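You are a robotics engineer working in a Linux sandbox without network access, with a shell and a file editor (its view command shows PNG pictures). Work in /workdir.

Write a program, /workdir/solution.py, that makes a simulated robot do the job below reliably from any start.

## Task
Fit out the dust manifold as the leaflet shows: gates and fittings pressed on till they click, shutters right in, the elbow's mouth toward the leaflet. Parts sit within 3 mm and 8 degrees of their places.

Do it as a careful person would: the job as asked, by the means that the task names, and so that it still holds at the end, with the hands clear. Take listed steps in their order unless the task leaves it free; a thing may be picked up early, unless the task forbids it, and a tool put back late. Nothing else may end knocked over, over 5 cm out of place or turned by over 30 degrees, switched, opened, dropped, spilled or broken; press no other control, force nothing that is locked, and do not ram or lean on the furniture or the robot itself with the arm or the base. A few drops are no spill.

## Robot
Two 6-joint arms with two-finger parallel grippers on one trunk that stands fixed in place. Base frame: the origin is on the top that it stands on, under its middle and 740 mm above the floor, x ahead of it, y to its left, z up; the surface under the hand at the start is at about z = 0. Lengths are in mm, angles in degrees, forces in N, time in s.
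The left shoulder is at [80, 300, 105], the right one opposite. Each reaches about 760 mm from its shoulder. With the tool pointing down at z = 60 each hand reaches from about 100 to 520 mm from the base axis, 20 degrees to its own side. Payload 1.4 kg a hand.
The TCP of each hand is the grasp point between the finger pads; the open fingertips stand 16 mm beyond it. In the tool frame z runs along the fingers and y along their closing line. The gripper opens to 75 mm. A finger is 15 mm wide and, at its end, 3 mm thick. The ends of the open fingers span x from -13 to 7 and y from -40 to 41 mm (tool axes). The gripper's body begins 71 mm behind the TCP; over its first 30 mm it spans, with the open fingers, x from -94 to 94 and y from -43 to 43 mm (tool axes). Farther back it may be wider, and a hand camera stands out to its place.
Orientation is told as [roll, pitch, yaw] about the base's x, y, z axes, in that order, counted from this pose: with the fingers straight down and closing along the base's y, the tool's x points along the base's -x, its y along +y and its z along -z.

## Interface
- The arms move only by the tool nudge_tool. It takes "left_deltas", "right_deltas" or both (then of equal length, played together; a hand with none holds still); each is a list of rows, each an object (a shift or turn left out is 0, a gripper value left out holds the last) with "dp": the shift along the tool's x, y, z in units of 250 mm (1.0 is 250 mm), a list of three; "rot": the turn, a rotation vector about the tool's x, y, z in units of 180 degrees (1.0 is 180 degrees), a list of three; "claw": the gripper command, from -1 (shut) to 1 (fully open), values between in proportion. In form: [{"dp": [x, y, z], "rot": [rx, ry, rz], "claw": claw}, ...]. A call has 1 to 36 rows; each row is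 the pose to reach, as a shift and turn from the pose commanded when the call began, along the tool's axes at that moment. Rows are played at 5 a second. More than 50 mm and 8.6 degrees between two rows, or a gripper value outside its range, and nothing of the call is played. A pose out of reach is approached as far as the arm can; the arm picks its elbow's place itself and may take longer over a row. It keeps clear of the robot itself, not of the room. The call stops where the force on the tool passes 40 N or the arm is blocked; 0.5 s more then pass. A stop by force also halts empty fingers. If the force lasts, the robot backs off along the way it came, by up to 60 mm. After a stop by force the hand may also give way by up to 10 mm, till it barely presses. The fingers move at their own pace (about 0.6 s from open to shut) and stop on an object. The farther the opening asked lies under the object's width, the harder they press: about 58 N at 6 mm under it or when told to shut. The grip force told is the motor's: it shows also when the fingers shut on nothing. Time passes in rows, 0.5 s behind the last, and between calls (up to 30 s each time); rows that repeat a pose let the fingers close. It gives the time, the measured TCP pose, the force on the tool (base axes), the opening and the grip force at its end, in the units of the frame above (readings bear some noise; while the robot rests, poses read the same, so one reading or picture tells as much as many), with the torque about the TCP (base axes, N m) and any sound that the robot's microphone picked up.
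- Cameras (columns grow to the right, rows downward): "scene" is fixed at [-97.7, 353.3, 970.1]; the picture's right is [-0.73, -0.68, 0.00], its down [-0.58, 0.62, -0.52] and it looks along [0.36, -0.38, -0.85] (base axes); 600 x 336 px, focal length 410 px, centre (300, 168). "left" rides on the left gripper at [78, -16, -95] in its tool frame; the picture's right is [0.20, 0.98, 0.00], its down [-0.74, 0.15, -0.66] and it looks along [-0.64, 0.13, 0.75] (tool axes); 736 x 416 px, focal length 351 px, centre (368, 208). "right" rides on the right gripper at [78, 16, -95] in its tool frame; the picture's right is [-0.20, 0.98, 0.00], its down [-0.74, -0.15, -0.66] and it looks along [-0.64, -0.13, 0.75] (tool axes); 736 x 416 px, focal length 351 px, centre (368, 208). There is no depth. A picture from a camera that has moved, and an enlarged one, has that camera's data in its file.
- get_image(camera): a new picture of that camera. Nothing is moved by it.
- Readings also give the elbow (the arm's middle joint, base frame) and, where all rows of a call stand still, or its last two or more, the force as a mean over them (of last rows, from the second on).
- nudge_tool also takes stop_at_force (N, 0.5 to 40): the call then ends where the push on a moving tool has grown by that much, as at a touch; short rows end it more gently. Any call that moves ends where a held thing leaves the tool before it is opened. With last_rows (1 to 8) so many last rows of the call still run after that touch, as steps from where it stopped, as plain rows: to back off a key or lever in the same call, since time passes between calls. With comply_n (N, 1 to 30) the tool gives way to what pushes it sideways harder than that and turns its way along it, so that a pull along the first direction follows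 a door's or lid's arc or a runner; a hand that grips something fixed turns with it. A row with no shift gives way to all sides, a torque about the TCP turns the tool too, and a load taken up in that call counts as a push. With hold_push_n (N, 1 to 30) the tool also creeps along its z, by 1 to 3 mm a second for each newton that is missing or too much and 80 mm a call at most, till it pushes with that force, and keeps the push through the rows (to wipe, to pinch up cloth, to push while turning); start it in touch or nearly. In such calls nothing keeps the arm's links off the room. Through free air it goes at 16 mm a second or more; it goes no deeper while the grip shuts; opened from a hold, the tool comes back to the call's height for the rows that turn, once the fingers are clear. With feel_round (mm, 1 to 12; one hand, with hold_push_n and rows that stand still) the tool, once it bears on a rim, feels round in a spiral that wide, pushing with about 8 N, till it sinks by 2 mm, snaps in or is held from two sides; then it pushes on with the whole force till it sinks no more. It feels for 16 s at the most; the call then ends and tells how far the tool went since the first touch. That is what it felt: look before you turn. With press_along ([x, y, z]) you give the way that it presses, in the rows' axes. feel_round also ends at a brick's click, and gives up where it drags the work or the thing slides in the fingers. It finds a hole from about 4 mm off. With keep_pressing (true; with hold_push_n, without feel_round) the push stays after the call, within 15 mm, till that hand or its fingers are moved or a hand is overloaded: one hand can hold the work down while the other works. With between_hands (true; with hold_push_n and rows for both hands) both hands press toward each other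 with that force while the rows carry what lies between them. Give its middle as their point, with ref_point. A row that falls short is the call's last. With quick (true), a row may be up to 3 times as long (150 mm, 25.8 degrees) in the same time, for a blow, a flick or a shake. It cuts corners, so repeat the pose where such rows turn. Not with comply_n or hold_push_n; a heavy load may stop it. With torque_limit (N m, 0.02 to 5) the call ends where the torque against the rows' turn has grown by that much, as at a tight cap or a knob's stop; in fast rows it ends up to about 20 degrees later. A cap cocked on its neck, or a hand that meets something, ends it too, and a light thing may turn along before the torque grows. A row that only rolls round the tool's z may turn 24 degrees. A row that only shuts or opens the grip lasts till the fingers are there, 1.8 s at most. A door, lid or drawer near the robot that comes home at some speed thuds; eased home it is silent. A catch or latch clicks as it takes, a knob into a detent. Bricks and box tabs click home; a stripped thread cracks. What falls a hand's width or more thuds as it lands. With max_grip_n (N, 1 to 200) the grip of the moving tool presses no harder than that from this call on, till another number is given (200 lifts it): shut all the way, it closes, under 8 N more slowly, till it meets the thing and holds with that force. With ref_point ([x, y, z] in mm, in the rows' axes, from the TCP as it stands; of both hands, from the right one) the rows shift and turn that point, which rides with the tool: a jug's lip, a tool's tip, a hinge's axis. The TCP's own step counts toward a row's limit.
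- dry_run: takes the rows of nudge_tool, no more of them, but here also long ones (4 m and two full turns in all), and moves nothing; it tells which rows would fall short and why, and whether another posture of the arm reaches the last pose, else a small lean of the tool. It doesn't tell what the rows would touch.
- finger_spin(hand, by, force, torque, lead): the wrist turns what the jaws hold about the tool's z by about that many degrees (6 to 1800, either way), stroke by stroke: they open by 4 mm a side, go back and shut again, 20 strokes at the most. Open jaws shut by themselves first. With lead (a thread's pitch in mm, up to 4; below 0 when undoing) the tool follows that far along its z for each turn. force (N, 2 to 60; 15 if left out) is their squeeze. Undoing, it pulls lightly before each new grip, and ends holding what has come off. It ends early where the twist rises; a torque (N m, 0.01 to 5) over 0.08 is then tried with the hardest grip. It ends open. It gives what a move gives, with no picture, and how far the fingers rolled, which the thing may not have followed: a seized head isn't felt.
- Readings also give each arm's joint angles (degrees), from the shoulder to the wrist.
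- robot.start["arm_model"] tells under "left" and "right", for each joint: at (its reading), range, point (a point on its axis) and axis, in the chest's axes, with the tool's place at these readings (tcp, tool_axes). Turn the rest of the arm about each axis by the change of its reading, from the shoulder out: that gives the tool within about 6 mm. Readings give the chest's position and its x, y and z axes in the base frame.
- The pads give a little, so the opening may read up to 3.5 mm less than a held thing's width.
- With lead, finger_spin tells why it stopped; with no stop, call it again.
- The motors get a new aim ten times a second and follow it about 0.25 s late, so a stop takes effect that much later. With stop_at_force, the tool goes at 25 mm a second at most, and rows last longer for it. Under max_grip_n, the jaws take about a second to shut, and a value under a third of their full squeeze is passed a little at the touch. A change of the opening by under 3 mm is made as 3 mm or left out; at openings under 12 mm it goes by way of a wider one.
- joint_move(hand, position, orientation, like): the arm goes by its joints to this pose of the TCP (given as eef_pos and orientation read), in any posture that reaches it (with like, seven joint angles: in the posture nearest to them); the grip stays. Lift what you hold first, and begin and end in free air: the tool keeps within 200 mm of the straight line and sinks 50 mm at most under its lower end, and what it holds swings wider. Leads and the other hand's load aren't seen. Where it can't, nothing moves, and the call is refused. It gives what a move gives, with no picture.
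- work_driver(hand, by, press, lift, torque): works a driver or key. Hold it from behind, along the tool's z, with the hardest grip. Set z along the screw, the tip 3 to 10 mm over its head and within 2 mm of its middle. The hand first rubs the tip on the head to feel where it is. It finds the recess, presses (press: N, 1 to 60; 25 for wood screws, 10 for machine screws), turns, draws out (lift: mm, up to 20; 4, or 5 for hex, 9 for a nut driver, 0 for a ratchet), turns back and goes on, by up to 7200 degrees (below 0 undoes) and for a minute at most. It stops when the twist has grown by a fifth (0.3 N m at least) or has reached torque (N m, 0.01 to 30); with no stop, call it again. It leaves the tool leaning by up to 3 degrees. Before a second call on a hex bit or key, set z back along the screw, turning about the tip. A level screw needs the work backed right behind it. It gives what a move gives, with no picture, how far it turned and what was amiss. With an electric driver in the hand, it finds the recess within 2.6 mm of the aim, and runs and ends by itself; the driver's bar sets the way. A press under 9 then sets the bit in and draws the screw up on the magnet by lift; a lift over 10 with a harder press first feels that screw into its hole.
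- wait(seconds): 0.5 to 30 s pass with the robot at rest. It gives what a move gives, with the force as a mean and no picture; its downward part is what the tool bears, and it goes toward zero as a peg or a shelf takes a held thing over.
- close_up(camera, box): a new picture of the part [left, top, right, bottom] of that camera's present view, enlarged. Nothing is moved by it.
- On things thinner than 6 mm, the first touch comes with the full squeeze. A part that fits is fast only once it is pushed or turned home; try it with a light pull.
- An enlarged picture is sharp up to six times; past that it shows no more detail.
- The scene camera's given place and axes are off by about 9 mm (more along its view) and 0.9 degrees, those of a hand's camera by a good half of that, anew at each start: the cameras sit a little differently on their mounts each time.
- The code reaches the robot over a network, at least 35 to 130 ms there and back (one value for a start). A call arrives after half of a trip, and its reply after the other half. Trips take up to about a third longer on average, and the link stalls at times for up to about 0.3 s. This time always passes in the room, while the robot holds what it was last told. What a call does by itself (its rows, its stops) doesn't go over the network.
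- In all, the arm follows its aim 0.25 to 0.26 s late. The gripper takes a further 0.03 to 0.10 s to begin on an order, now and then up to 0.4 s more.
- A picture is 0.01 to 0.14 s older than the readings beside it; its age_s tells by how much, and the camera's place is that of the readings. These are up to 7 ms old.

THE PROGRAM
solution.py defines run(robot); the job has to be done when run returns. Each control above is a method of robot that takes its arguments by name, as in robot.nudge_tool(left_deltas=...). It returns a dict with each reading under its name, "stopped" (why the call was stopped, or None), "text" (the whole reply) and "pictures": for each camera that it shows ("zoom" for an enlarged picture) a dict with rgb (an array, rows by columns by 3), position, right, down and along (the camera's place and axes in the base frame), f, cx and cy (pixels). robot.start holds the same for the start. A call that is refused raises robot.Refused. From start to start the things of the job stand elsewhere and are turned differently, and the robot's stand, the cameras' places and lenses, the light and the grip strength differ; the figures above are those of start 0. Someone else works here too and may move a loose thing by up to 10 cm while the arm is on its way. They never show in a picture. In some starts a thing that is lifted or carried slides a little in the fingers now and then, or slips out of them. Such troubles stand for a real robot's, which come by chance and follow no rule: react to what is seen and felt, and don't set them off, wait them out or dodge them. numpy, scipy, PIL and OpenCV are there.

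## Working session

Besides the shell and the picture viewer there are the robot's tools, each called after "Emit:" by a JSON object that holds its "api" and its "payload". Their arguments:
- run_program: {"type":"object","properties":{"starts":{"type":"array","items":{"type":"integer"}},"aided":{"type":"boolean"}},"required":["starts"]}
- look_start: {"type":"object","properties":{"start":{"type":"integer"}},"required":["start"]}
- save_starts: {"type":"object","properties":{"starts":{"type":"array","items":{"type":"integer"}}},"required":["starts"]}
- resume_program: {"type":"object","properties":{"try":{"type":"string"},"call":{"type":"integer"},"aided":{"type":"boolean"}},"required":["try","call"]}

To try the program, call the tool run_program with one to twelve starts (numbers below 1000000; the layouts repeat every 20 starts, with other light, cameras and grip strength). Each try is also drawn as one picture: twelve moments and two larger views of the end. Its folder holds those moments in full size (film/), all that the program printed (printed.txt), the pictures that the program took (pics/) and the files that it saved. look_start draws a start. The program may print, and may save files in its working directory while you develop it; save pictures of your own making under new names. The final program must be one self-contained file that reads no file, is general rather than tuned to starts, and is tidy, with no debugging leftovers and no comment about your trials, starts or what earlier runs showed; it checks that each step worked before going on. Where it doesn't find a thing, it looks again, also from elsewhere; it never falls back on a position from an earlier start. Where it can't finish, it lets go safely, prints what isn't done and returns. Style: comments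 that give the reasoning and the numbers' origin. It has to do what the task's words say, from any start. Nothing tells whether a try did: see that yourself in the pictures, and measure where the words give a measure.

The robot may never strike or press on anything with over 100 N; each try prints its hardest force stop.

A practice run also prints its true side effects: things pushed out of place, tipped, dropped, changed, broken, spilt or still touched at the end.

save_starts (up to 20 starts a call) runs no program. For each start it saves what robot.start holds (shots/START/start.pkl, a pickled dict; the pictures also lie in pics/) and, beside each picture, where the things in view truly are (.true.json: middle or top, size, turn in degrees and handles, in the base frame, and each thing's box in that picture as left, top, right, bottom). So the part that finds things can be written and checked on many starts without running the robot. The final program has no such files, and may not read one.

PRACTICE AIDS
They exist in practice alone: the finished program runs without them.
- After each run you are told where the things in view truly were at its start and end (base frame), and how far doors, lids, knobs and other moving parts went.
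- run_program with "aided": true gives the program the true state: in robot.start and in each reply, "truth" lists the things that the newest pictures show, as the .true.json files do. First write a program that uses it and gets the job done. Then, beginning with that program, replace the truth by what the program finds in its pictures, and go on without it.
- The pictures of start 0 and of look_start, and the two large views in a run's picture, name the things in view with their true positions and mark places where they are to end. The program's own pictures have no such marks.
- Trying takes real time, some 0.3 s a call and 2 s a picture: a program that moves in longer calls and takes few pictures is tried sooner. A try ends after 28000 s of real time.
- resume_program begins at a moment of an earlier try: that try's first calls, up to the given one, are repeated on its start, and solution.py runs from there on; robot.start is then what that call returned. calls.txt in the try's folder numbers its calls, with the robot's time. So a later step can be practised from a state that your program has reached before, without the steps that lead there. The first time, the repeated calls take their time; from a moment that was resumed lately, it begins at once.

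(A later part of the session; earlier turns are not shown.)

```bash
cd /workdir && cat s/35_things.py s/40_vision.py
```

```text
# ---------------------------------------------------------------------------------------------
# The things of the job. Their sizes were measured in close-up pictures. Each part's frame has z
# up and x toward the leaflet when the part is fitted, and its origin at the part's foot.

PORTS = ('red', 'yellow', 'green', 'blue')      # from the robot's left to its right
PITCH, DECK, RING = 90.0, 56.5, 15.8            # between ports; the manifold's top; a port's collar
GATE_BODY, GATE_TOP, SLOT = (15.1, 31.9), 49.25, 23.3
CHAMFER = 1.2


def rim(inner, outer, z):
    return [(outer, z - CHAMFER), (outer - CHAMFER, z), (inner + CHAMFER, z), (inner, z - CHAMFER)]


def socket(depth):
    """The profile of a fitting's foot, from its inner roof round to its outer wall."""
    return [(0, depth), (20.4, depth), (20.4, CHAMFER), (20.4 + CHAMFER, 0), (24.5 - CHAMFER, 0), (24.5, CHAMFER)]


def port(colour):
    return shift(0, (1.5 - PORTS.index(colour)) * PITCH, DECK)


def collar_skin():
    return lathe([(24.7, 0)] + rim(19.7, 24.7, RING) + [(19.7, 1.8)])


def manifold_mesh():
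    mesh = Mesh(block(-42, 42, -185, 185, 10, DECK), block(-58.4, 58.4, -185, 185, 2, 10),
                *[moved(port(colour), collar_skin()) for colour in PORTS])
    mesh.middle = np.array([0, 0, DECK])
    return mesh


def gate_mesh():
    def ring(x, half_width, z0, z1):
        return [(x, -half_width, z0), (x, half_width, z0), (x, half_width, z1), (x, -half_width, z1)]
    throat = (23.4, SLOT - 2.4, SLOT + 2.4)
    body = loft([ring(-18, *throat), ring(-28.6, *throat), ring(-30, 24.6, SLOT - 3.75, SLOT + 3.75),
                 ring(-30, 28, *GATE_BODY), ring(30, 28, *GATE_BODY)], caps=True)
    upper = [(20.05, GATE_BODY[1])] + rim(16, 20.05, GATE_TOP) + [(16, GATE_BODY[1])]
    lower = [(16, GATE_BODY[0])] + [(r, -z) for r, z in rim(16, 20.05, 0)[::-1]] + [(20.05, GATE_BODY[0])]
    return Mesh(body, lathe(upper), lathe(lower))


ELBOW_BEND, ELBOW_AXIS, ELBOW_MOUTH = 30.6, 52.0, 44.1


def elbow_bend(degrees):
    return shift(ELBOW_BEND, 0, ELBOW_AXIS - ELBOW_BEND) @ ry(degrees) @ shift(-ELBOW_BEND, 0, 0)


def elbow_mesh():
    mouth = shift(ELBOW_MOUTH, 0, ELBOW_AXIS) @ ry(90)
    rings = [circle(22.5, 20, 32)] + [apply(elbow_bend(a), circle(22.5, 0, 32)) for a in np.linspace(0, 90, 11)]
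    rings += [apply(mouth, circle(r, z, 32)) for r, z in ((22.5, -0.8), (21.7, 0), (18.8, 0), (18, -0.8), (18, -7.5), (0, -7.5))]
    return Mesh(lathe(socket(18) + [(24.5, 18.8), (23.3, 20), (22.5, 20)]), loft(rings))


def grips(width, centre, turns, leans, frame=np.eye(4), tips=None, past=8, fits=False):
    """Tool poses in a part's frame: (pose, width of what is gripped, lean, fit to put the part in by).

    The fingers close along y turned by each of turns, and lean from straight down toward x. Their
    tips reach so far past the centre, which is raised, if tips is given, till they end at that height.
    """
    found = []
    for lean in leans:
        s, c = np.sin(np.radians(lean)), np.cos(np.radians(lean))
        z = centre[2] if tips is None else tips + past * c + max(8 * s, -3 * s)
        found += [(frame @ shift(centre[0], centre[1], z) @ rz(a) @ ry(-lean) @ DOWN @ shift(1, 0, past - 16), width, lean, fits)
                  for a in turns]
    return found


class Kind:
    """One kind of part: how it looks, what room it takes, how it can lie, and how it can be gripped."""

    def __init__(self, name, mesh, solids, rests, holds, is_round=False, rock=0):
        self.name, self.mesh, self.solids, self.is_round = name, mesh, solids, is_round
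        # Each rest is a pose on the table, with the part's middle over the origin.
        self.rests = []
        for R in rests:
            x, y, _ = apply(R, mesh.middle)
            self.rests.append(shift(-x, -y, -apply(R, mesh.corners)[:, 2].min()) @ R)
        spaced = np.unique(np.floor(mesh.at / 9), axis=0, return_index=True)[1]
        self.balls = np.c_[mesh.at[spaced], np.zeros(len(spaced))]
        holds = [hold for hold in holds if self.can_reach(*hold[:2])]
        self.grip, self.width, self.lean, self.fits = (np.array(column) for column in zip(*holds))
        # A hand that has stood a part up would lie too flat to reach the table. So it lets go with the
        # part tipped on its rim by rock degrees, well short of its balance, and the part settles by itself.
        self.sideways = self.grip[:, 2, 2] > -0.68
        ways = unit(self.grip[:, :3, 2] * (1, 1, 0)) * self.sideways[:, None]
        self.tipped = np.array([twist(np.r_[0, 0, 0, -way[1], way[0], 0] * rock, 23.3 * way) for way in ways])
        hands = np.array([[carried(grip, gripper_balls(side, opening_for(width))) for grip, width, _, _ in holds] for side in (1, -1)])
        self.scraping = (hands[0, ..., 2].min(1) < 1) & ~self.sideways      # grips with the fingertips on the table
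        self.over_table = []                                                # for each rest, arm and grip
        for i, rest in enumerate(self.rests):
            heights = apply(rest if i else rest @ self.tipped, hands[..., :3])[..., 2] - hands[..., 3]
            level = np.abs(self.grip[:, :3, 1] @ rest[2, :3]) < 0.45
            self.over_table.append(level & ((heights - 8 * (hands[..., 3] > 0)).min(2) > np.where(self.scraping & (i == 0), -3, 3)))

    def rest_of(self, pose):
        return int(np.argmax([rest[2, :3] @ pose[2, :3] for rest in self.rests]))

    def can_reach(self, grip, width):
        """Whether the open fingers get to a grip, and can shut there, without meeting the part elsewhere."""
        way = grip @ shift(0, 0, -np.array([0, 10, 25, 45]))
        return (clearance(self.solids, carried(way, gripper_balls(1, opening_for(width)))).min() > 1
                and clearance(self.solids, carried(grip, gripper_balls(1, width))).min() > -1.5)


def opening_for(width):
    return min(75.0, width + 20)


ALL_ROUND, SQUARE = range(0, 360, 15), (0, 90, 180, 270)
UPRIGHT = np.eye(4)


def both_ways(*leans):
    return sorted({way * lean for lean in leans for way in (1, -1)})


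def make_kinds():
    leans = (-40, -32, -22, -12, 0, 12, 22, 30, 37, 45)
    collar = grips(49, (0, 0, 0), ALL_ROUND, leans, tips=4.5, fits=True)
    gate = Kind('gate', gate_mesh(), [box(-30, 30, -28, 28, *GATE_BODY), drum(20, 0, GATE_TOP)], [UPRIGHT],
                grips(56, (0, 0, 0), [0], leans, tips=12, fits=True)
                + grips(40, (0, 0, 0), ALL_ROUND, leans, tips=GATE_BODY[1] + 2.5))
    shutter = Kind('shutter', Mesh(block(0, 76, -23, 23, 0, 4), block(0, 12, -12.8, 12.8, 4, 20)),
                   [box(0, 76, -23, 23, 0, 4), box(0, 12, -12.8, 12.8, 4, 20)], [UPRIGHT],
                   grips(25.6, (6, 0, 0), [0], leans, tips=9, fits=True) + grips(25.6, (6, 0, 0), [180], leans, tips=9)
                   + grips(12, (6, 0, 0), (90, 270), leans, tips=8) + grips(46, (42, 0, 0), (0, 180), (-22, -10, 0, 10, 22), tips=-1))
    cap = Kind('cap', Mesh(lathe(socket(18) + [(24.5, 22.8), (23.3, 24), (0, 24)])), [drum(24.5, 0, 24)],
               [UPRIGHT], collar, is_round=True)
    ribs = [(r, z + rise) for z in np.arange(25.5, 50, 6) for r, rise in ((22, -1.6), (23.7, -0.8), (23.7, 0.8), (22, 1.6))]
    cuff_profile = [(18.2, 18)] + socket(18)[1:] + [(24.5, 18.8), (23.3, 20), (22, 20)] + ribs + rim(18.2, 22, 54) + [(18.2, 18)]
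    cuff = Kind('cuff', Mesh(lathe(cuff_profile, 32)), [drum(24.5, 0, 20), drum(23.4, 0, 54)], [UPRIGHT],
                collar + grips(47, (0, 0, 42), range(0, 360, 30), leans), is_round=True)
    reducer_profile = socket(18) + [(24.5, 20), (14, 42.4), (14, 62), (11, 62), (11, 42), (0, 42)]
    # Askew by the cone's 25 degrees, one pad lies flat on the cone and the other takes the foot's rim.
    askew = [hold for way in (25, -25) for roll in (-17, -9, 0, 9, 17) for hold in
             grips(53, (0, 0, 0), [0], (135, 142, 146, 150), frame=shift(0, 0, 13) @ rz(roll) @ rx(way), past=3)]
    reducer = Kind('reducer', Mesh(lathe(reducer_profile)), [drum(24.5, 0, 22), drum(22, 22, 29), drum(18.5, 29, 37), drum(14, 37, 62)],
                   [UPRIGHT, ry(104)],
                   collar + grips(28, (0, 0, 53), (0, 180), both_ways(58, 66, 74, 82, 92, 104, 120, 135, 150), past=6)
                   + grips(49, (0, 0, 11), (-20, 0, 20, 160, 180, 200), both_ways(56, 65, 77, 90, 104, 120, 135, 143, 150, 157), past=5)
                   + grips(62, (0, 31, 0), (0, 180), both_ways(0, 15, 30, 42, 50), frame=rz(-90) @ rx(90), past=4) + askew,
                   is_round=True, rock=22)
    leg = shift(0, 0, ELBOW_AXIS) @ ry(90)
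    elbow_solids = [drum(24.5, 0, 20)] + placed(leg, [drum(22.5, 28, ELBOW_MOUTH)])
    for a in range(9, 90, 18):
        elbow_solids += placed(elbow_bend(a), [drum(22.5, -7, 7)])
    sideways = both_ways(52, 56, 60, 64, 68, 76, 88, 99, 110, 122, 133, 143)
    elbow = Kind('elbow', elbow_mesh(), elbow_solids, [UPRIGHT, rx(-99) @ rz(-11), rx(99) @ rz(11)],
                 grips(49, (0, 0, 0), (-30, -15, 0, 15, 30, 180), leans, tips=4.5, fits=True)
                 + grips(66.2, (11, 0, 33), (90, 270), sideways) + grips(49, (0, 0, 9), (90, 270), sideways)
                 + grips(45, (0, 0, 36), (90, 270), sideways, frame=leg), rock=12)
    return {kind.name: kind for kind in (gate, shutter, cap, cuff, reducer, elbow)}


# ---------------------------------------------------------------------------------------------
# Fitting a mesh to the edges in a picture.

class View:
    """A picture, with the pose of its camera. Blind are the pixels that the gripper covers."""

    def __init__(self, picture, pose):
        self.f, self.centre = picture['f'], np.array([picture['cx'], picture['cy']]) - 0.5
        self.pose = pose
        self.image = cv2.GaussianBlur(picture['rgb'].astype(np.float32), (0, 0), 0.8)
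        self.size = np.array(self.image.shape[1::-1])
        self.blind = np.zeros(self.image.shape[:2], np.uint8)

    def pixels(self, c):
        return c[..., :2] / np.maximum(c[..., 2:], 1e-3) * self.f + self.centre

    def project(self, points):
        return self.pixels(apply(inv(self.pose), points))

    def lookup(self, layer, uv):
        i = np.clip(uv + 0.5, 0, self.size - 1).astype(int)
        return layer[i[..., 1], i[..., 0]]

    def shows(self, uv):
        return np.all((uv > 3) & (uv < self.size - 4), axis=-1) & (self.lookup(self.blind, uv) == 0)

    def on_level(self, uv, z):
        """Where the rays through these pixels meet the level plane at height z."""
        rays = np.c_[(uv - self.centre) / self.f, np.ones(len(uv))] @ self.pose[:3, :3].T
        return self.pose[:3, 3] + rays * ((z - self.pose[2, 3]) / np.minimum(rays[:, 2:], -1e-3))

    def blank(self, skins, pose):
        for corners, faces in skins:
            for triangle in np.round(self.project(apply(pose, corners))).astype(np.int32)[faces]:
                cv2.fillConvexPoly(self.blind, triangle, 1)
        width = 2 * int(round(self.f / 130)) + 1         # about 1 mm at the fingertips
        self.blind = cv2.dilate(self.blind, cv2.getStructuringElement(cv2.MORPH_ELLIPSE, (width, width)))


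class Edges:
    """The pieces of a mesh's edges that a view shows; others are (mesh, pose) that may hide them.

    With anywhere, pieces behind the gripper or outside the picture are kept too.
    """

    def __init__(self, view, mesh, pose, others=(), most=500, anywhere=False):
        self.view = view
        M = inv(view.pose) @ pose
        sight = unit(inv(M)[:3, 3] - mesh.at)
        one, other = dot(sight, mesh.one_side), dot(sight, mesh.other_side)
        c = apply(M, mesh.at)
        wanted = ((one * other < 0) | (mesh.crease & (one > 0))) & (np.abs(dot(sight, mesh.along)) < 0.93)
        i = np.flatnonzero(wanted & (c[:, 2] > 20) & (anywhere | view.shows(view.pixels(c))))
        thinning = max(1.0, len(i) / most)
        i = i[np.linspace(0, len(i) - 1, min(len(i), most)).astype(int)]
        own = mesh.facing(M)
        hiding = np.concatenate([own] + [m.facing(inv(view.pose) @ P) for m, P in others])
        i = i[~covered(c[i, :2] / c[i, 2:], c[i, 2] - 0.7, hiding)]
        self.at, self.along, c = mesh.at[i], mesh.along[i], c[i]
        # On the outline the thing lies on one side of the edge only; there the normal is made to point outward.
        normal = self.place(pose)[1]
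        sides = [covered((c[:, :2] + s * normal) / c[:, 2:], np.full(len(i), 1e6), own) for s in (0.8, -0.8)]
        self.outline = sides[0] != sides[1]
        self.along[sides[0] & self.outline] *= -1
        self.worth = np.where(self.outline, 1, 0.6) * thinning

    def place(self, pose):
        """Each piece's pixel, its normal in the picture, and the pixels per mm there."""
        M = inv(self.view.pose) @ pose
        c = apply(M, self.at)
        uv = self.view.pixels(c)
        t = unit(self.view.pixels(c + 0.1 * self.along @ M[:3, :3].T) - uv)
        return uv, np.c_[t[:, 1], -t[:, 0]], self.view.f / c[:, 2]

    def match(self, pose, spread, darker=False):
        """For each piece the offset (pixels) and the weight (0 to 1) of the best edge within about spread mm."""
        uv, normal, scale = self.place(pose)
        spread = np.maximum(spread * scale, 0.5)
        steps = np.arange(-np.ceil(3 * spread.max()) - 2, np.ceil(3 * spread.max()) + 2.1)
        side = np.c_[-normal[:, 1], normal[:, 0]] * max(1.0, 0.6 * scale.mean())
        profile = 0
        for s in (-1, 0, 1):
            p = ((uv + s * side)[:, None] + steps[:, None] * normal[:, None]).astype(np.float32)
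            profile = profile + cv2.remap(self.view.image, p, None, cv2.INTER_LINEAR, borderMode=cv2.BORDER_REPLICATE) / 3
        slope = profile[:, 2:] - profile[:, :-2]
        steep = norm(slope)
        a, b, c = steep[:, :-2], steep[:, 1:-1], steep[:, 2:]
        peak = (b > a) & (b >= c) & ((slope[:, 1:-1].sum(2) > 0) | (not darker))
        where = steps[2:-2] + np.where(peak, 0.5 * (a - c) / np.minimum(a - 2 * b + c, -1e-6), 0)
        # Contrast is taken against the brightness, so that shade matters little; under 3 % it is grain.
        contrast = b / (profile[:, 2:-2].mean(2) + 40)
        weight = (peak & (contrast > 0.03)) * contrast / (contrast + 0.12) * np.exp(-0.5 * (where / spread[:, None]) ** 2)
        best = np.arange(len(uv)), weight.argmax(1)
        return where[best], weight[best], spread

    def rates(self, pose, pivot):
        """Pixels along each normal per mm of shift and per degree of turn about the pivot."""
        _, normal, scale = self.place(pose)
        points = apply(pose, self.at)
        c = apply(inv(self.view.pose), points)
        g = (np.c_[normal, -dot(normal, c[:, :2]) / c[:, 2]] * scale[:, None]) @ self.view.pose[:3, :3].T
        return np.c_[g, np.radians(np.cross(points - pivot, g))]


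class Fit:
    """A mesh's pose, drawn from a guess onto the picture's edges.

    doubt is how far the guess may be off along and about the base's axes. The edges are sought
    within each of the spreads in turn, from coarse to fine, at first mainly along the outline.
    """

    def __init__(self, view, mesh, guess, doubt, spreads, others=(), start=None, most=500):
        self.view, self.pose = view, guess if start is None else start
        self.count = self.score = self.outline = self.quality = self.support = 0
        prior = np.diag(np.asarray(doubt, float) ** -2)
        for spread in spreads:
            self.edges = edges = Edges(view, mesh, self.pose, others, most)
            if len(edges.at) < 12:
                return
            for _ in range(3):
                offset, weight, width = edges.match(self.pose, spread)
                if spread > 0.9:
                    weight = weight * np.where(edges.outline, 1, 0.35)
                pivot = apply(self.pose, mesh.middle)
                J = edges.rates(self.pose, pivot)
                # Neighbouring pieces share their errors, so each counts as a third of a measurement.
                weighted = J.T * (weight / width ** 2 / 3)
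                self.firmness = weighted @ J
                step = np.linalg.solve(self.firmness + prior, weighted @ offset + prior @ between(self.pose, guess, mesh.middle))
                self.pose = twist(step, pivot) @ self.pose
        weight = edges.match(self.pose, 0.4)[1]
        self.count, self.score = len(weight), weight.mean()
        self.outline = weight[edges.outline].sum() / (edges.outline.sum() + 3)
        self.quality = (self.score + self.outline) / 2
        # Poses that show unlike numbers of edges are compared by the sum of what they have beyond chance.
        self.support = (weight - 0.15) @ edges.worth


def best_fit(view, mesh, guess, doubt, spreads, others=(), starts=(None,), hops=4):
    """The best of several fits. Rims and chamfers lie side by side, and a single fit may settle on the wrong one."""
    fit = max((Fit(view, mesh, guess, doubt, spreads, others, start) for start in starts), key=lambda f: f.score)
    random = np.random.default_rng(0)
    for _ in range(hops if fit.count else 0):
        # Each hop moves the edges by about 1.5 mm, most of all in ways that the picture leaves loose.
        pivot = apply(fit.pose, mesh.middle)
        J = fit.edges.rates(fit.pose, pivot) / fit.edges.place(fit.pose)[2][:, None]
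        looseness = np.linalg.inv(J.T @ J / len(J) * 6 / 1.5 ** 2 + np.diag(np.asarray(doubt, float) ** -2))
        start = twist(np.linalg.cholesky(looseness) @ random.normal(size=6), pivot) @ fit.pose
        fit = max(fit, Fit(view, mesh, guess, doubt, (1.1, 0.8, 0.55, 0.4), others, start), key=lambda f: f.score)
    return fit


class Strokes:
    """A view's edges, in 16 layers by their direction and thickened by so many pixels, for trying many poses at once."""

    def __init__(self, view, pixels):
        gx, gy = (cv2.Sobel(view.image, -1, *order) / 4 for order in ((1, 0), (0, 1)))
        xx, xy, yy = (cv2.GaussianBlur(dot(a, b), (0, 0), 1.0) for a, b in ((gx, gx), (gx, gy), (gy, gy)))
        angle, steep = np.arctan2(2 * xy, xx - yy) / 2, np.sqrt(dot(gx, gx) + dot(gy, gy))
        u, v = np.meshgrid(*(np.arange(size, dtype=np.float32) for size in view.size))
        beside = [cv2.remap(steep, u + s * np.cos(angle), v + s * np.sin(angle), cv2.INTER_LINEAR) for s in (1, -1)]
        contrast = steep / (view.image.mean(2) + 40)
        weight = ((steep >= np.maximum(*beside)) & (contrast > 0.03)) * contrast / (contrast + 0.08)
        disc = cv2.getStructuringElement(cv2.MORPH_ELLIPSE, (2 * int(round(pixels)) + 1,) * 2)
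        self.layers = np.array([cv2.dilate(weight * (np.cos(2 * angle - k * np.pi / 8) > 0.88), disc) for k in range(16)])

    def best_shift(self, edges, pose, shifts):
        """(votes, pose) for the shift that lays most of these edges on strokes of their direction."""
        view, layer = edges.view, np.round(heading(edges.place(pose)[1]) * 16 / 180).astype(int) % 16
        uv = view.project(apply(pose, edges.at) + shifts[:, None])
        i = np.clip(uv + 0.5, 0, view.size - 1).astype(int)
        votes = ((self.layers[layer, i[..., 1], i[..., 0]] - 0.2) * view.shows(uv)) @ edges.worth
        return votes.max(), shift(*shifts[votes.argmax()]) @ pose


FINE = (2.4, 1.6, 1.1, 0.8, 0.55, 0.4)          # spreads (mm) for a fit whose guess is good
POOR = 0.33                                     # the quality of a fit that has missed its thing stays under 0.3


def lattice(*axes):
    return np.stack(np.meshgrid(*axes), axis=-1).reshape(-1, 3).astype(float)


def close_fit(view, mesh, guess, doubt, others, shifts, turns=(np.eye(4),)):
    """The fit from a good guess, unless a scan of these turns and shifts of the guess finds a clearly better one."""
    fit = best_fit(view, mesh, guess, doubt, FINE, others)
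    strokes = Strokes(view, 0.7 * view.f / norm(apply(guess, mesh.middle) - view.pose[:3, 3]))
    peaks = [strokes.best_shift(Edges(view, mesh, T @ guess, others, 300, anywhere=True), T @ guess, shifts) for T in turns]
    rivals = [Fit(view, mesh, pose, doubt, FINE[2:], others) for _, pose in sorted(peaks, key=lambda peak: -peak[0])[:5]]
    rival = max(rivals, key=lambda f: f.support)
    return rival if rival.support > 1.15 * fit.support + 3 else fit
```

```bash
cd /workdir && cat s/45_manifold.py s/47_parts.py
```

```text
# ---------------------------------------------------------------------------------------------
# Finding the manifold by its four coloured collars, and the leaflet behind it.

HUES = {'red': (0, 12, 0.45), 'yellow': (48, 9, 0.6), 'green': (130, 35, 0.35), 'blue': (218, 25, 0.4)}     # hue, +-, least saturation
COLLARS = np.array([apply(port(colour), (0, 0, 0.6 * RING)) for colour in PORTS])


def collar_blobs(view, colour):
    """The middles of the patches of this colour that are about as large as a collar would be."""
    hue, width, least = HUES[colour]
    h, s, v = cv2.split(cv2.cvtColor(view.image / 255, cv2.COLOR_RGB2HSV))
    mask = (np.abs(wrapped(h - hue)) < width) & (s > least) & (v > 0.08) & (view.blind == 0)
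    found = []
    for outline in cv2.findContours(mask.astype(np.uint8), cv2.RETR_EXTERNAL, cv2.CHAIN_APPROX_NONE)[0]:
        middle, sides, _ = cv2.minAreaRect(outline)
        point = view.on_level(np.array([middle]), COLLARS[0, 2])[0]
        scale = apply(inv(view.pose), point)[2] / view.f
        whole = view.shows(outline[:, 0] + 2 * unit(outline[:, 0] - middle)).mean() > 0.92
        if whole and 34 < max(sides) * scale < 75 and min(sides) * scale > 22:
            found.append((np.array(middle), point))
    return found


def find_manifold(view, mesh):
    """The manifold's fit in a view whose camera may be off by centimetres and degrees, or None."""
    blobs = [collar_blobs(view, colour) for colour in PORTS]
    best, row, guess = 2, None, None
    for i, j in ((0, 3), (0, 2), (1, 3)):
        for (_, a), (_, b) in itertools.product(blobs[i], blobs[j]):
            step = (b - a) / (j - i)
            if abs(norm(step) - PITCH) < 27 and abs(wrapped(heading(step) + 90)) < 30:
                misses = [min(((norm(point - a - (k - i) * step), k, uv) for uv, point in blobs[k]),
                              key=lambda m: m[0], default=(99, k, None)) for k in range(4)]
                merit = sum(1 - miss / 60 for miss, _, _ in misses if miss < 18)
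                if merit > best:
                    best, row = merit, [(k, uv) for miss, k, uv in misses if miss < 18]
                    guess = shift(*(a + (1.5 - i) * step)[:2], 0) @ rz(heading(step) + 90)
    if row is None:
        return None
    which, pixels = [k for k, _ in row], np.array([uv for _, uv in row])
    pivot = apply(guess, COLLARS.mean(0))

    def misfit(change):
        return np.r_[(view.project(apply(twist(change, pivot) @ guess, COLLARS[which])) - pixels).ravel() / 1.5,
                     change / (30, 30, 30, 4, 4, 4)]
    guess = twist(least_squares(misfit, np.zeros(6), loss='soft_l1').x, pivot) @ guess
    # Collars in a row don't tell the roll about that row, so several rolls are tried.
    starts = [guess @ twist(np.array([0, 0, 0, 0, roll, 0.0]), COLLARS.mean(0)) for roll in (0, -3.5, 3.5, -7, 7)]
    return best_fit(view, mesh, guess, (8, 8, 8, 6, 6, 4), (3, 2, 1.4, 1, 0.7, 0.5, 0.4), starts=starts, hops=12)


def find_leaflet(fits):
    """The leaflet's pose in the manifold's frame, from the manifold's fits. It is 420 x 306 mm and leans back."""
    spots = [(0, y, z, 0, np.sign(y), 0) for y in (-210, 210) for z in range(15, 300, 25)]
    spots = np.array(spots + [(0, y, z, 0, 0, np.sign(z - 1)) for z in (0, 306) for y in range(-190, 200, 38)], float)
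    x, y, yaw = (a.ravel() for a in np.meshgrid(range(50, 115, 3), range(-90, 90, 3), range(-5, 6)))
    poses, total = shift(x, y, 0) @ rz(yaw) @ ry(30), 0
    for fit in fits:
        # Paper is brighter than wood and wall, above all in blue.
        view, blue = fit.view, np.log(fit.view.image[..., 2] + 6)
        uv = [view.project(apply(fit.pose @ poses, spots[:, :3] + mm * spots[:, 3:])) for mm in (-3, 3, 7)]
        step = view.lookup(blue, uv[0]) - np.maximum(view.lookup(blue, uv[1]), view.lookup(blue, uv[2]))
        total = total + (np.clip(step, -0.15, 0.15) * view.shows(uv[1])).sum(1)
    return poses[np.argmax(total)]


# ---------------------------------------------------------------------------------------------
# Finding loose parts: first by colour and shape, then by their edges.

class Tints:
    """A view's colours as logarithms, counted from the table's; that cancels the light and the colour cast."""

    def __init__(self, view, table):
        r, g, b = cv2.split(np.log(view.image + 6))
        layers = np.dstack([(r + g + b) / 3, r - g, b - g])
        self.light, red, blue = cv2.split(layers - np.median(view.lookup(layers, table), axis=0))
        # The wood is yellowish, so all that is white, grey or black comes out about 0.2 bluer.
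        plain = (np.abs(blue - red - 0.235) < 0.165) & (blue > -0.02)
        self.masks = {'red': (red > 0.35) & (blue > -0.25), 'orange': (red > 0.35) & (blue < -0.33),
                      'yellow': (np.abs(red - 0.12) < 0.23) & (blue < -0.35), 'green': (red < -0.2) & (blue < -0.08),
                      'blue': (blue - red > 0.42) & (blue > 0.25), 'white': plain, 'steel': plain, 'grey': plain,
                      'black': (plain & (self.light < -0.3)) | ((np.hypot(red, blue) < 0.3) & (self.light < -0.8))}


LIGHTNESS = {'black': (-3, -0.5), 'grey': (-0.95, 0.15), 'white': (-0.3, 2), 'steel': (-0.7, 2)}     # against the table
CELL = 2.5                                      # mm; shapes are compared at this grain


def seeds(view, mask):
    """Pixels that lie deep inside patches of the mask, at least a part's width apart."""
    mask = cv2.morphologyEx(mask.astype(np.uint8), cv2.MORPH_CLOSE, np.ones((5, 5), np.uint8))
    depth, found = cv2.distanceTransform(mask, cv2.DIST_L2, 3), []
    for _ in range(16):
        _, deepest, _, uv = cv2.minMaxLoc(depth)
        if deepest < 5:
            break
        point = view.on_level(np.array([uv], float), 20)[0]
        scale = view.f / max(apply(inv(view.pose), point)[2], 60)
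        cv2.circle(depth, uv, int(max(42 * scale, deepest)), 0, -1)
        if 8 < deepest / scale < 48:
            found.append(np.array(uv, float))
    return found


def shape_matches(view, evidence, uv, kind):
    """(overlap, pose) for each way that the kind can lie near this pixel, the best first.

    evidence is 1 where the picture has the part's colour, -1 where it hasn't, and 0 where that is unknown.
    """
    step = CELL * view.f / apply(inv(view.pose), view.on_level(uv[None], 20)[0])[2]
    patch = cv2.warpAffine(cv2.GaussianBlur(evidence, (0, 0), step / 2.5), np.c_[np.eye(2) * step, uv - 44 * step], (89, 89),
                           flags=cv2.INTER_LINEAR | cv2.WARP_INVERSE_MAP)
    found = []
    for rest in kind.rests:
        height = apply(rest, kind.mesh.middle)[2]
        x, y, _ = view.on_level(uv[None], height)[0]
        for yaw in [0] if kind.is_round and abs(rest[2, 2]) > 0.99 else range(0, 360, 12):
            cells = np.round((view.project(apply(shift(x, y, 0) @ rz(yaw) @ rest, kind.mesh.at)) - uv) / step) + 31
            shape = np.zeros((63, 63), np.uint8)
            shape[tuple(np.clip(cells, 0, 62).astype(int).T[::-1])] = 1
            shape = cv2.morphologyEx(shape, cv2.MORPH_CLOSE, np.ones((3, 3), np.uint8))
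            shape = cv2.dilate(shape, np.ones((3, 3), np.uint8))
            cv2.drawContours(shape, cv2.findContours(shape, cv2.RETR_EXTERNAL, cv2.CHAIN_APPROX_NONE)[0], -1, 1, -1)
            inside = cv2.erode(shape, np.ones((5, 5), np.uint8))
            fringe = cv2.morphologyEx(shape, cv2.MORPH_GRADIENT, np.ones((3, 3), np.uint8))
            kernel = (inside / max(inside.sum(), 1) - fringe / max(fringe.sum(), 1)).astype(np.float32) / 2
            _, overlap, _, at = cv2.minMaxLoc(cv2.matchTemplate(patch, kernel, cv2.TM_CCORR))
            there = view.on_level((uv + (np.array(at) - 13) * step)[None], height)[0]
            found.append((overlap, shift(there[0], there[1], 0) @ rz(yaw) @ rest))
    return sorted(found, key=lambda match: -match[0])


def is_alike(kind, A, B, mm, degrees):
    """Whether two poses of a part are nearly the same; a round part may be turned about its axis."""
    change = between(A, B, kind.mesh.middle)
    angle = np.degrees(np.arccos(min(1, A[:3, 2] @ B[:3, 2]))) if kind.is_round else norm(change[3:])
    return norm(change[:3]) < mm and angle < degrees


def identify(view, tints, evidence, uv, kind, colour):
    """The best fit of this kind of part near the pixel, with its merit; None if nothing like it is there."""
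    matches, guesses = shape_matches(view, evidence, uv, kind), []
    for overlap, pose in matches:
        if overlap > max(0.5, matches[0][0] - 0.15) and not any(is_alike(kind, pose, other, 99, 40) for _, other in guesses):
            guesses.append((overlap, pose))
    best, (darkest, lightest) = None, LIGHTNESS.get(colour, (-9, 9))
    for overlap, pose in guesses[:5]:
        corners = view.project(apply(pose, kind.mesh.corners))
        spots = corners + np.linspace(0.3, 1, 8)[:, None, None] * (corners.mean(0) - corners)
        if darkest < np.percentile(view.lookup(tints.light, spots), 60) < lightest:
            fit = best_fit(view, kind.mesh, pose, (5, 5, 2.5, 1.2, 1.2, 10), (3, 2, 1.3, 0.9, 0.6, 0.45), hops=1)
            fit.merit = 2 * overlap * fit.quality
            if fit.count and (best is None or fit.merit > best.merit):
                best = fit
    return best


def slot_lines(view, pose):
    """The contrast of level lines on a gate's side at -x, or None where the view doesn't show that side well."""
    z, y = np.meshgrid(np.arange(SLOT - 6, SLOT + 6, 0.25), np.arange(-20.0, 21))
    uv = view.project(apply(pose, np.c_[np.full(y.size, -30), y.ravel(), z.ravel()])).reshape(y.shape + (2,))
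    shown = view.shows(uv).all(1)
    if shown.sum() < 15 or unit(apply(inv(pose), view.pose[:3, 3]) - (-30, 0, SLOT))[0] > -0.4:
        return None
    profile = np.log(cv2.remap(view.image, uv[shown].astype(np.float32), None, cv2.INTER_LINEAR).max(2).mean(0) + 6)
    return np.ptp(profile - np.polyval(np.polyfit(z[0], profile, 1), z[0]))
```

```bash
cd /workdir && cat s/50_arm.py
```

```text
# ---------------------------------------------------------------------------------------------
# Driving one arm. Its joints are soft and sticky, and its readings are off by some degrees.

class Setback(Exception):
    """A step didn't come off; the job is taken up again from what can be seen."""


class Hopeless(Exception):
    """The job cannot go on."""


STIFFNESS = np.radians([80, 80, 80, 10, 10, 10]) * 1000     # N mm per degree, from pressing on the table
GIVE = np.array([0.35, 0.06, 0.05, 0.07, 0.1, 0.1])         # how much of a joint's lag hides in its gears
LEAST_RUN = np.array([0.4, 0.7, 0.9, 0.9, 0.9, 0.9])        # degrees; about two jumps of a sticking joint
SHUT = 2.0                                                  # empty fingers hide least of the picture like this
EMPTY = 6.0                                                 # fingers shut further than this hold nothing
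LEVER = np.array([7.5, 7.5, 6.0, 4.2, 2.9, 1.0])            # mm at the fingertips per degree, roughly


class Arm:
    """Joint angles q are the true ones: the readings, corrected by the offsets that the cameras find."""

    def __init__(self, robot, name):
        self.robot, self.name, self.side = robot, name, 1 if name == 'left' else -1
        self.offset = np.zeros(6)
        self.friction = np.array([0.45, 1.45, 1.1, 0.9, 0.85, 0.8])     # degrees by which a moving joint lags
        self.sag = np.array([0, -0.3, -0.1, 0, 0, 0])                   # and by which it hangs off its command
        self.aim, self.adrift = None, True                              # the commanded angles; whether they're only guessed
        self.part = self.grip = None                                    # what it holds, and its pose in the tool
        self.way_out = None                                             # a shift that frees it from a seat
        self.sounds = ''
        self.note(robot.start)
        picture = robot.start['pictures'][name]
        axes = np.c_[picture['right'], picture['down'], picture['along']]
        camera = shift(*picture['position']) @ twist(np.r_[0, 0, 0, rotvec(axes)], np.zeros(3))
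        self.mount, self.lens = inv(self.tool) @ camera, View(picture, camera)

    def note(self, reply):
        # The joints are read to a tenth of a degree; the tool's pose is finer in place, and is blended in.
        a, side = reply[self.name + '_joint angles'], self.side
        read = np.array([-side * a[0], a[1], a[3], a[4], side * (a[5] - 90), side * a[6]])
        roll, pitch, yaw = reply[self.name + '_orientation']
        tool, noise = shift(*reply[self.name + '_eef_pos']) @ rz(yaw) @ ry(pitch) @ rx(roll) @ DOWN, np.repeat([3, 1.3], 3)
        J = jacobian(side, read, tool[:3, 3]) / noise[:, None]
        read += np.linalg.solve(J.T @ J + np.eye(6), J.T @ (between(tool_pose(side, read), tool) / noise))
        self.lag = np.zeros(6) if self.aim is None else self.aim - read
        self.bare = read - GIVE * np.r_[np.clip(self.lag[0], -0.6, 0.6), self.lag[1:]]
        self.opening, self.force = reply[self.name + '_grip_width'], np.array(reply[self.name + '_wrist_force'])
        self.sounds += str(reply.get('heard', ''))

    @property
    def q(self):
        return self.bare + self.offset

    @property
    def tool(self):
        return tool_pose(self.side, self.q)

    def margin(self, q):
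        """How many degrees the tightest joint has left; negative out of range or out of reach."""
        read = q - self.offset
        lift, bend, pitch = np.moveaxis(np.radians(np.cumsum(read[..., 1:4], axis=-1)), -1, 0)
        # The wrist has to stay ahead of the shoulder's upright axis; 8 mm count as a degree.
        ahead = (20 + 264 * np.sin(lift) + 245 * np.sin(bend) - 60 * np.cos(bend) + 74 * np.sin(pitch) - 70) / 8
        return np.nan_to_num(np.minimum(np.minimum(read - LOWEST, HIGHEST - read).min(-1), ahead), nan=-99)

    def anchor(self, q):
        """Go by joint_move. Rows count from the commanded pose, and only this call makes that pose known."""
        aim = np.clip(q - self.offset, LOWEST + 1.5, HIGHEST - 1.5)
        T, side = tool_pose(self.side, aim), self.side
        angles = Rotation.from_matrix((T @ DOWN)[:3, :3]).as_euler('xyz', degrees=True)
        like = np.array([-side * aim[0], aim[1], 0, aim[2], aim[3], 90 + side * aim[4], side * aim[5]])
        try:
            reply = self.robot.joint_move(hand=self.name, position=T[:3, 3].tolist(), orientation=angles.tolist(), like=like.tolist())
        except self.robot.Refused:
            return False
        self.aim, self.adrift = None if reply['stopped'] else aim, bool(reply['stopped'])
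        self.note(reply)
        return not self.adrift

    def shove(self, step):
        """Shift the hand by this vector from wherever it is commanded to be."""
        count = int(norm(step) / 15) + 1
        rows = [{'dp': (step @ self.tool[:3, :3] / 250 * k / count).tolist()} for k in range(1, count + 1)]
        self.aim, self.adrift = None, True
        self.note(self.robot.nudge_tool(**{self.name + '_deltas': rows + rows[-1:]}))

    def wake(self, q):
        """Rise from the starting pose, go to q, and find the camera's mount against two backgrounds."""
        mounts = [self.find_mount()]
        for _ in range(3):
            self.shove(35 * UP)
            if self.anchor(q):
                break
        else:
            raise Hopeless(f'the {self.name} arm does not get to its waiting place')
        self.mount = max(mounts + [self.find_mount()], key=lambda found: found[1])[0]
        self.set_opening(SHUT)

    def play(self, aims, opening=None):
        """Send commanded joint angles as rows."""
        aims = np.clip(aims, LOWEST + 0.5, HIGHEST - 0.5)
        while len(aims):
            steps = inv(tool_pose(self.side, self.aim)) @ tool_pose(self.side, aims[:36])
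            # Near half a turn a rotation vector flips over, so each call stays well short of that.
            count = max(1, np.argmax(np.r_[norm(rotvec(steps)), 999] > 120))
            rows = [{'dp': (T[:3, 3] / 250).tolist(), 'rot': (rotvec(T) / 180).tolist()} for T in steps[:count]]
            if opening is not None:
                rows = [dict(row, claw=float(np.clip(opening / 37.5 - 1, -1, 1))) for row in rows]
            try:
                reply = self.robot.nudge_tool(**{self.name + '_deltas': rows})
            except self.robot.Refused as refusal:
                raise Setback(f'a move of the {self.name} arm was refused: {refusal}')
            trouble = reply['stopped'] or next((key for key in reply if 'out of reach' in key), None)
            self.aim, aims = None if trouble else aims[count - 1], aims[count:]
            self.adrift |= bool(trouble)
            self.note(reply)
            if trouble and 'now the measured one' in trouble:
                self.aim = self.bare
            if trouble and (self.aim is None or len(aims) or 'blocked' not in trouble):
                raise Setback(f'the {self.name} arm was stopped: {trouble}')

    def set_opening(self, opening):
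        self.play([self.aim] * 5, opening)

    def leads(self, path, pace):
        """Commands for going through these joint angles, each joint led by as much as friction holds it back."""
        aims, way = [], np.zeros(6)
        for start, end in zip([self.q] + list(path[:-1]), path):
            way = np.where(np.abs(end - start) * LEVER > 0.15, np.sign(end - start), way)
            # The shoulder's friction grows with its load, that is with the reach.
            reach = norm(links(self.side, end)[3][:2, 3] - (60, 300 * self.side))
            lead = self.sag + way * self.friction * (1, reach / 400, 1, 1, 1, 1) - self.offset
            aims += [np.where(way != 0, q + lead, self.aim) for q in spaced(self.side, start, end, pace, pace / 4.3)[1:]]
        return aims, way

    def sweep(self, aims, pace=48):
        """Send the commands in rows of at most pace mm, and let the arm come to rest."""
        rows = [row for start, end in zip([self.aim] + aims[:-1], aims) for row in spaced(self.side, start, end, pace, 8.4)[1:]]
        self.play(rows + rows[-1:] * 2)

    def follow(self, path, pace=30, learn=True):
        before, (aims, way) = self.q, self.leads(path, pace)
        self.sweep(aims)
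        if learn:
            # A joint that was sent a fair way shows by its miss how much lead it needs in this posture.
            miss = np.clip(path[-1] - self.q, -1, 1) * ((path[-1] - before) * way > 0.6 * LEAST_RUN)
            self.sag = np.clip(self.sag + 0.55 * miss, -1.5, 1.5)
            self.friction = np.clip(self.friction + 0.22 * miss * way, 0.2, 2.6)

    def press(self, T, force, sway=0.0):
        """Go to T and lead the command so far beyond it that the fingertips would push with this force there.

        With sway, circle so many mm round T all the while: that works a tip down a chamfer on which it sticks.
        """
        path = self.line(T, 6)
        if sway:
            ring = circle(sway, 0, 4)[:, :2] @ np.linalg.svd(force[None])[2][1:]
            path = np.r_[path, joint_angles(self.side, shift(*np.r_[ring, ring, ring[:1]].T) @ T), path[-1:]]
        aims = self.leads(path, 9)[0]
        beyond = np.degrees(jacobian(self.side, path[-1], apply(T, (0, 0, 8)))[:3].T @ force) / STIFFNESS
        self.sweep([aim + beyond for aim in aims] if sway else aims + [aims[-1] + beyond], pace=12)

    def relax(self):
        """Take the command back to where the arm is, so that it neither pushes nor jumps when the fingers open."""
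        self.sweep([self.bare], pace=15)

    def line(self, T, step=12):
        """Joint angles along the straight way to the tool pose T."""
        start = self.tool
        change = between(start, T)
        count = int(max(norm(change[:3]) / step, norm(change[3:]) / 4)) + 1
        path = joint_angles(self.side, np.array([twist(change * k / count, start[:3, 3]) @ start for k in range(1, count + 1)]))
        if self.margin(path).min() < -1:
            raise Setback(f'the {self.name} arm cannot reach along a straight line')
        return path

    def glide(self, T, pace=12, learn=True):
        self.follow(self.line(T, pace), pace + 5, learn)

    def run_up(self, T, back, beyond=0):
        """Come slowly at T from so far back (a vector), and go on by so many mm.

        A joint that only inches sticks and then jumps, but one that has had a run ends within a
        tenth of a degree or two. So each joint is given a run, though the way is then not quite straight.
        """
        onward = np.linspace(0, beyond, int(beyond / 2) + 1)
        start, *path = joint_angles(self.side, shift(*np.r_[[back], -np.outer(onward, unit(back))].T) @ T)
        if self.margin(np.array([start] + path)).min() < -1:
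            raise Setback(f'the {self.name} arm cannot reach along a straight line')
        way = np.sign(path[0] - start + 0.2 * np.sign(self.lag))
        start = path[0] - way * np.maximum(np.abs(path[0] - start), LEAST_RUN)
        self.follow([start], learn=False)
        self.follow(list(np.linspace(start, path[0], 8)[1:]) + path[1:], learn=not beyond)

    def settle(self, T, back, tolerance, point=(0, 0, 8), tries=4):
        """Run up to T till a point on the tool is within so many mm of its place, or twice that along the way."""
        for _ in range(tries):
            self.run_up(T, back)
            miss = between(self.tool, T, point)[:3]
            dbg('   run', between(self.tool, T, point), 'lag', self.lag)
            if norm(miss - 0.5 * (miss @ unit(back)) * unit(back)) < tolerance:
                break

    def look(self, at=None, reach=0):
        """A new picture; with a point and a reach (mm) round it, an enlarged one of that much."""
        camera = self.tool @ self.mount
        if at is None:
            picture = self.robot.get_image(camera=self.name)['pictures'][self.name]
        else:
            c = apply(inv(camera), at)
            half = np.minimum(self.lens.f * reach / max(c[2], 50) * np.array([1.5, 0.85]), self.lens.size / 2)
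            centre = np.clip(self.lens.pixels(c), half, self.lens.size - half)
            corners = np.round(np.r_[centre - half, centre + half]).astype(int).tolist()
            picture = self.robot.close_up(camera=self.name, box=corners)['pictures']['zoom']
        view = View(picture, camera)
        view.blank(gripper_skins(self.side, self.opening), self.tool)
        return view

    def lens_now(self):
        """A view without a new picture, to tell which pixels the gripper and its load leave free."""
        self.lens.pose, self.lens.blind[:] = self.mount, 0
        load = [] if self.part is None else [moved(self.grip, self.part.kind.mesh.skin)]
        self.lens.blank(gripper_skins(self.side, self.opening) + load, np.eye(4))
        return self.lens

    def find_mount(self):
        """The camera sits up to a centimetre off its given place; the open fingers show where it is."""
        view = View(self.robot.get_image(camera=self.name)['pictures'][self.name], self.mount)
        mesh, pose = Mesh(*finger_skins(self.side, self.opening), piece=1.6), np.eye(4)
        prior, eye = np.diag([8.0, 8, 8, 0.35, 0.35, 0.35]) ** 2, self.mount[:3, 3]
        for spread in (7, 6, 5, 4, 3, 3, 2, 2, 1.5, 1, 1, 0.7, 0.5, 0.4):
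            edges = Edges(view, mesh, pose, most=900)
            offset, weight, width = edges.match(pose, spread, darker=True)
            use = edges.outline & (edges.at[:, 2] > -55)
            J = edges.rates(pose, eye)
            weighted = J.T * (use * weight / width ** 2 / 3)
            pull = np.linalg.solve(prior, between(pose, np.eye(4), eye))
            pose = twist(np.linalg.solve(weighted @ J + np.linalg.inv(prior), weighted @ offset + pull), eye) @ pose
        return inv(pose) @ self.mount, weight[use].mean()


def spaced(side, start, end, mm, degrees=7.0):
    """Joint angles evenly from start to end, so close that the tool goes at most so far between two."""
    count = 1
    while True:
        path = np.linspace(start, end, count + 1)
        T = tool_pose(side, path)
        steps = inv(T[:-1]) @ T[1:]
        excess = max(norm(steps[:, :3, 3]).max() / mm, norm(rotvec(steps)).max() / degrees)
        if excess <= 1:
            return path
        count = max(count + 1, int(count * excess))


class Calibration:
    """Finds both arms' joint offsets and the manifold's place from all the pictures that showed it.

    The manifold is screwed to the level table, so each picture of it measures the camera's pose.
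    """

    def __init__(self, arms):
        self.arms, self.mounts, self.sightings = arms, None, []
        self.values = np.zeros(21)          # each arm: six offsets and its camera's tilt; the manifold: x, y, yaw
        self.doubt = np.r_[[2.5, 2, 2, 3, 3, 3, 0.25, 0.25, 0.25] * 2, 1e4, 1e4, 1e3]

    @property
    def manifold(self):
        return shift(self.values[18], self.values[19], 0) @ rz(self.values[20])

    def count(self, arm):
        return sum(self.arms[s[0]] is arm for s in self.sightings)

    def add(self, arm, fit):
        if not self.sightings:
            self.mounts = [each.mount for each in self.arms]
            self.values[18:] = fit.pose[0, 3], fit.pose[1, 3], heading(fit.pose[:3, 0])
        noise = 3 * np.linalg.inv(fit.firmness + 1e-3 * np.eye(6))
        self.sightings.append((self.arms.index(arm), arm.bare, inv(fit.view.pose) @ fit.pose, noise))
        for softness in (1e4, 200, 25, 25):
            self.improve(softness)
        for k, each in enumerate(self.arms):
            each.offset, each.mount = self.values[9 * k:9 * k + 6].copy(), self.mount(k)

    def mount(self, k):
        return twist(np.r_[0, 0, 0, self.values[9 * k + 6:9 * k + 9]], np.zeros(3)) @ self.mounts[k]

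    def improve(self, softness):
        A, b = np.diag(self.doubt ** -2), -self.values / self.doubt ** 2
        for k, bare, seen, noise in self.sightings:
            side, q = self.arms[k].side, bare + self.values[9 * k:9 * k + 6]
            tool = tool_pose(side, q)
            pose = tool @ self.mount(k) @ seen
            point, miss = apply(pose, (0, 0, DECK)), between(pose, self.manifold, (0, 0, DECK))
            J = np.zeros((6, 21))
            J[:, 9 * k:9 * k + 6] = by_joint = jacobian(side, q, point)
            J[:, 9 * k + 6:9 * k + 9] = np.r_[np.radians(np.cross(tool[:3, :3].T, point - tool[:3, 3])).T, tool[:3, :3]]
            J[[0, 1, 5], [18, 19, 20]] = -1
            # Play and flex leave about a tenth of a degree in each joint; sightings far off count for less.
            weight = np.linalg.inv(noise + 0.1 ** 2 * by_joint @ by_joint.T)
            weight /= 1 + miss @ weight @ miss / softness
            A, b = A + J.T @ weight @ J, b + J.T @ weight @ miss
        self.values += np.linalg.solve(A, b)
```

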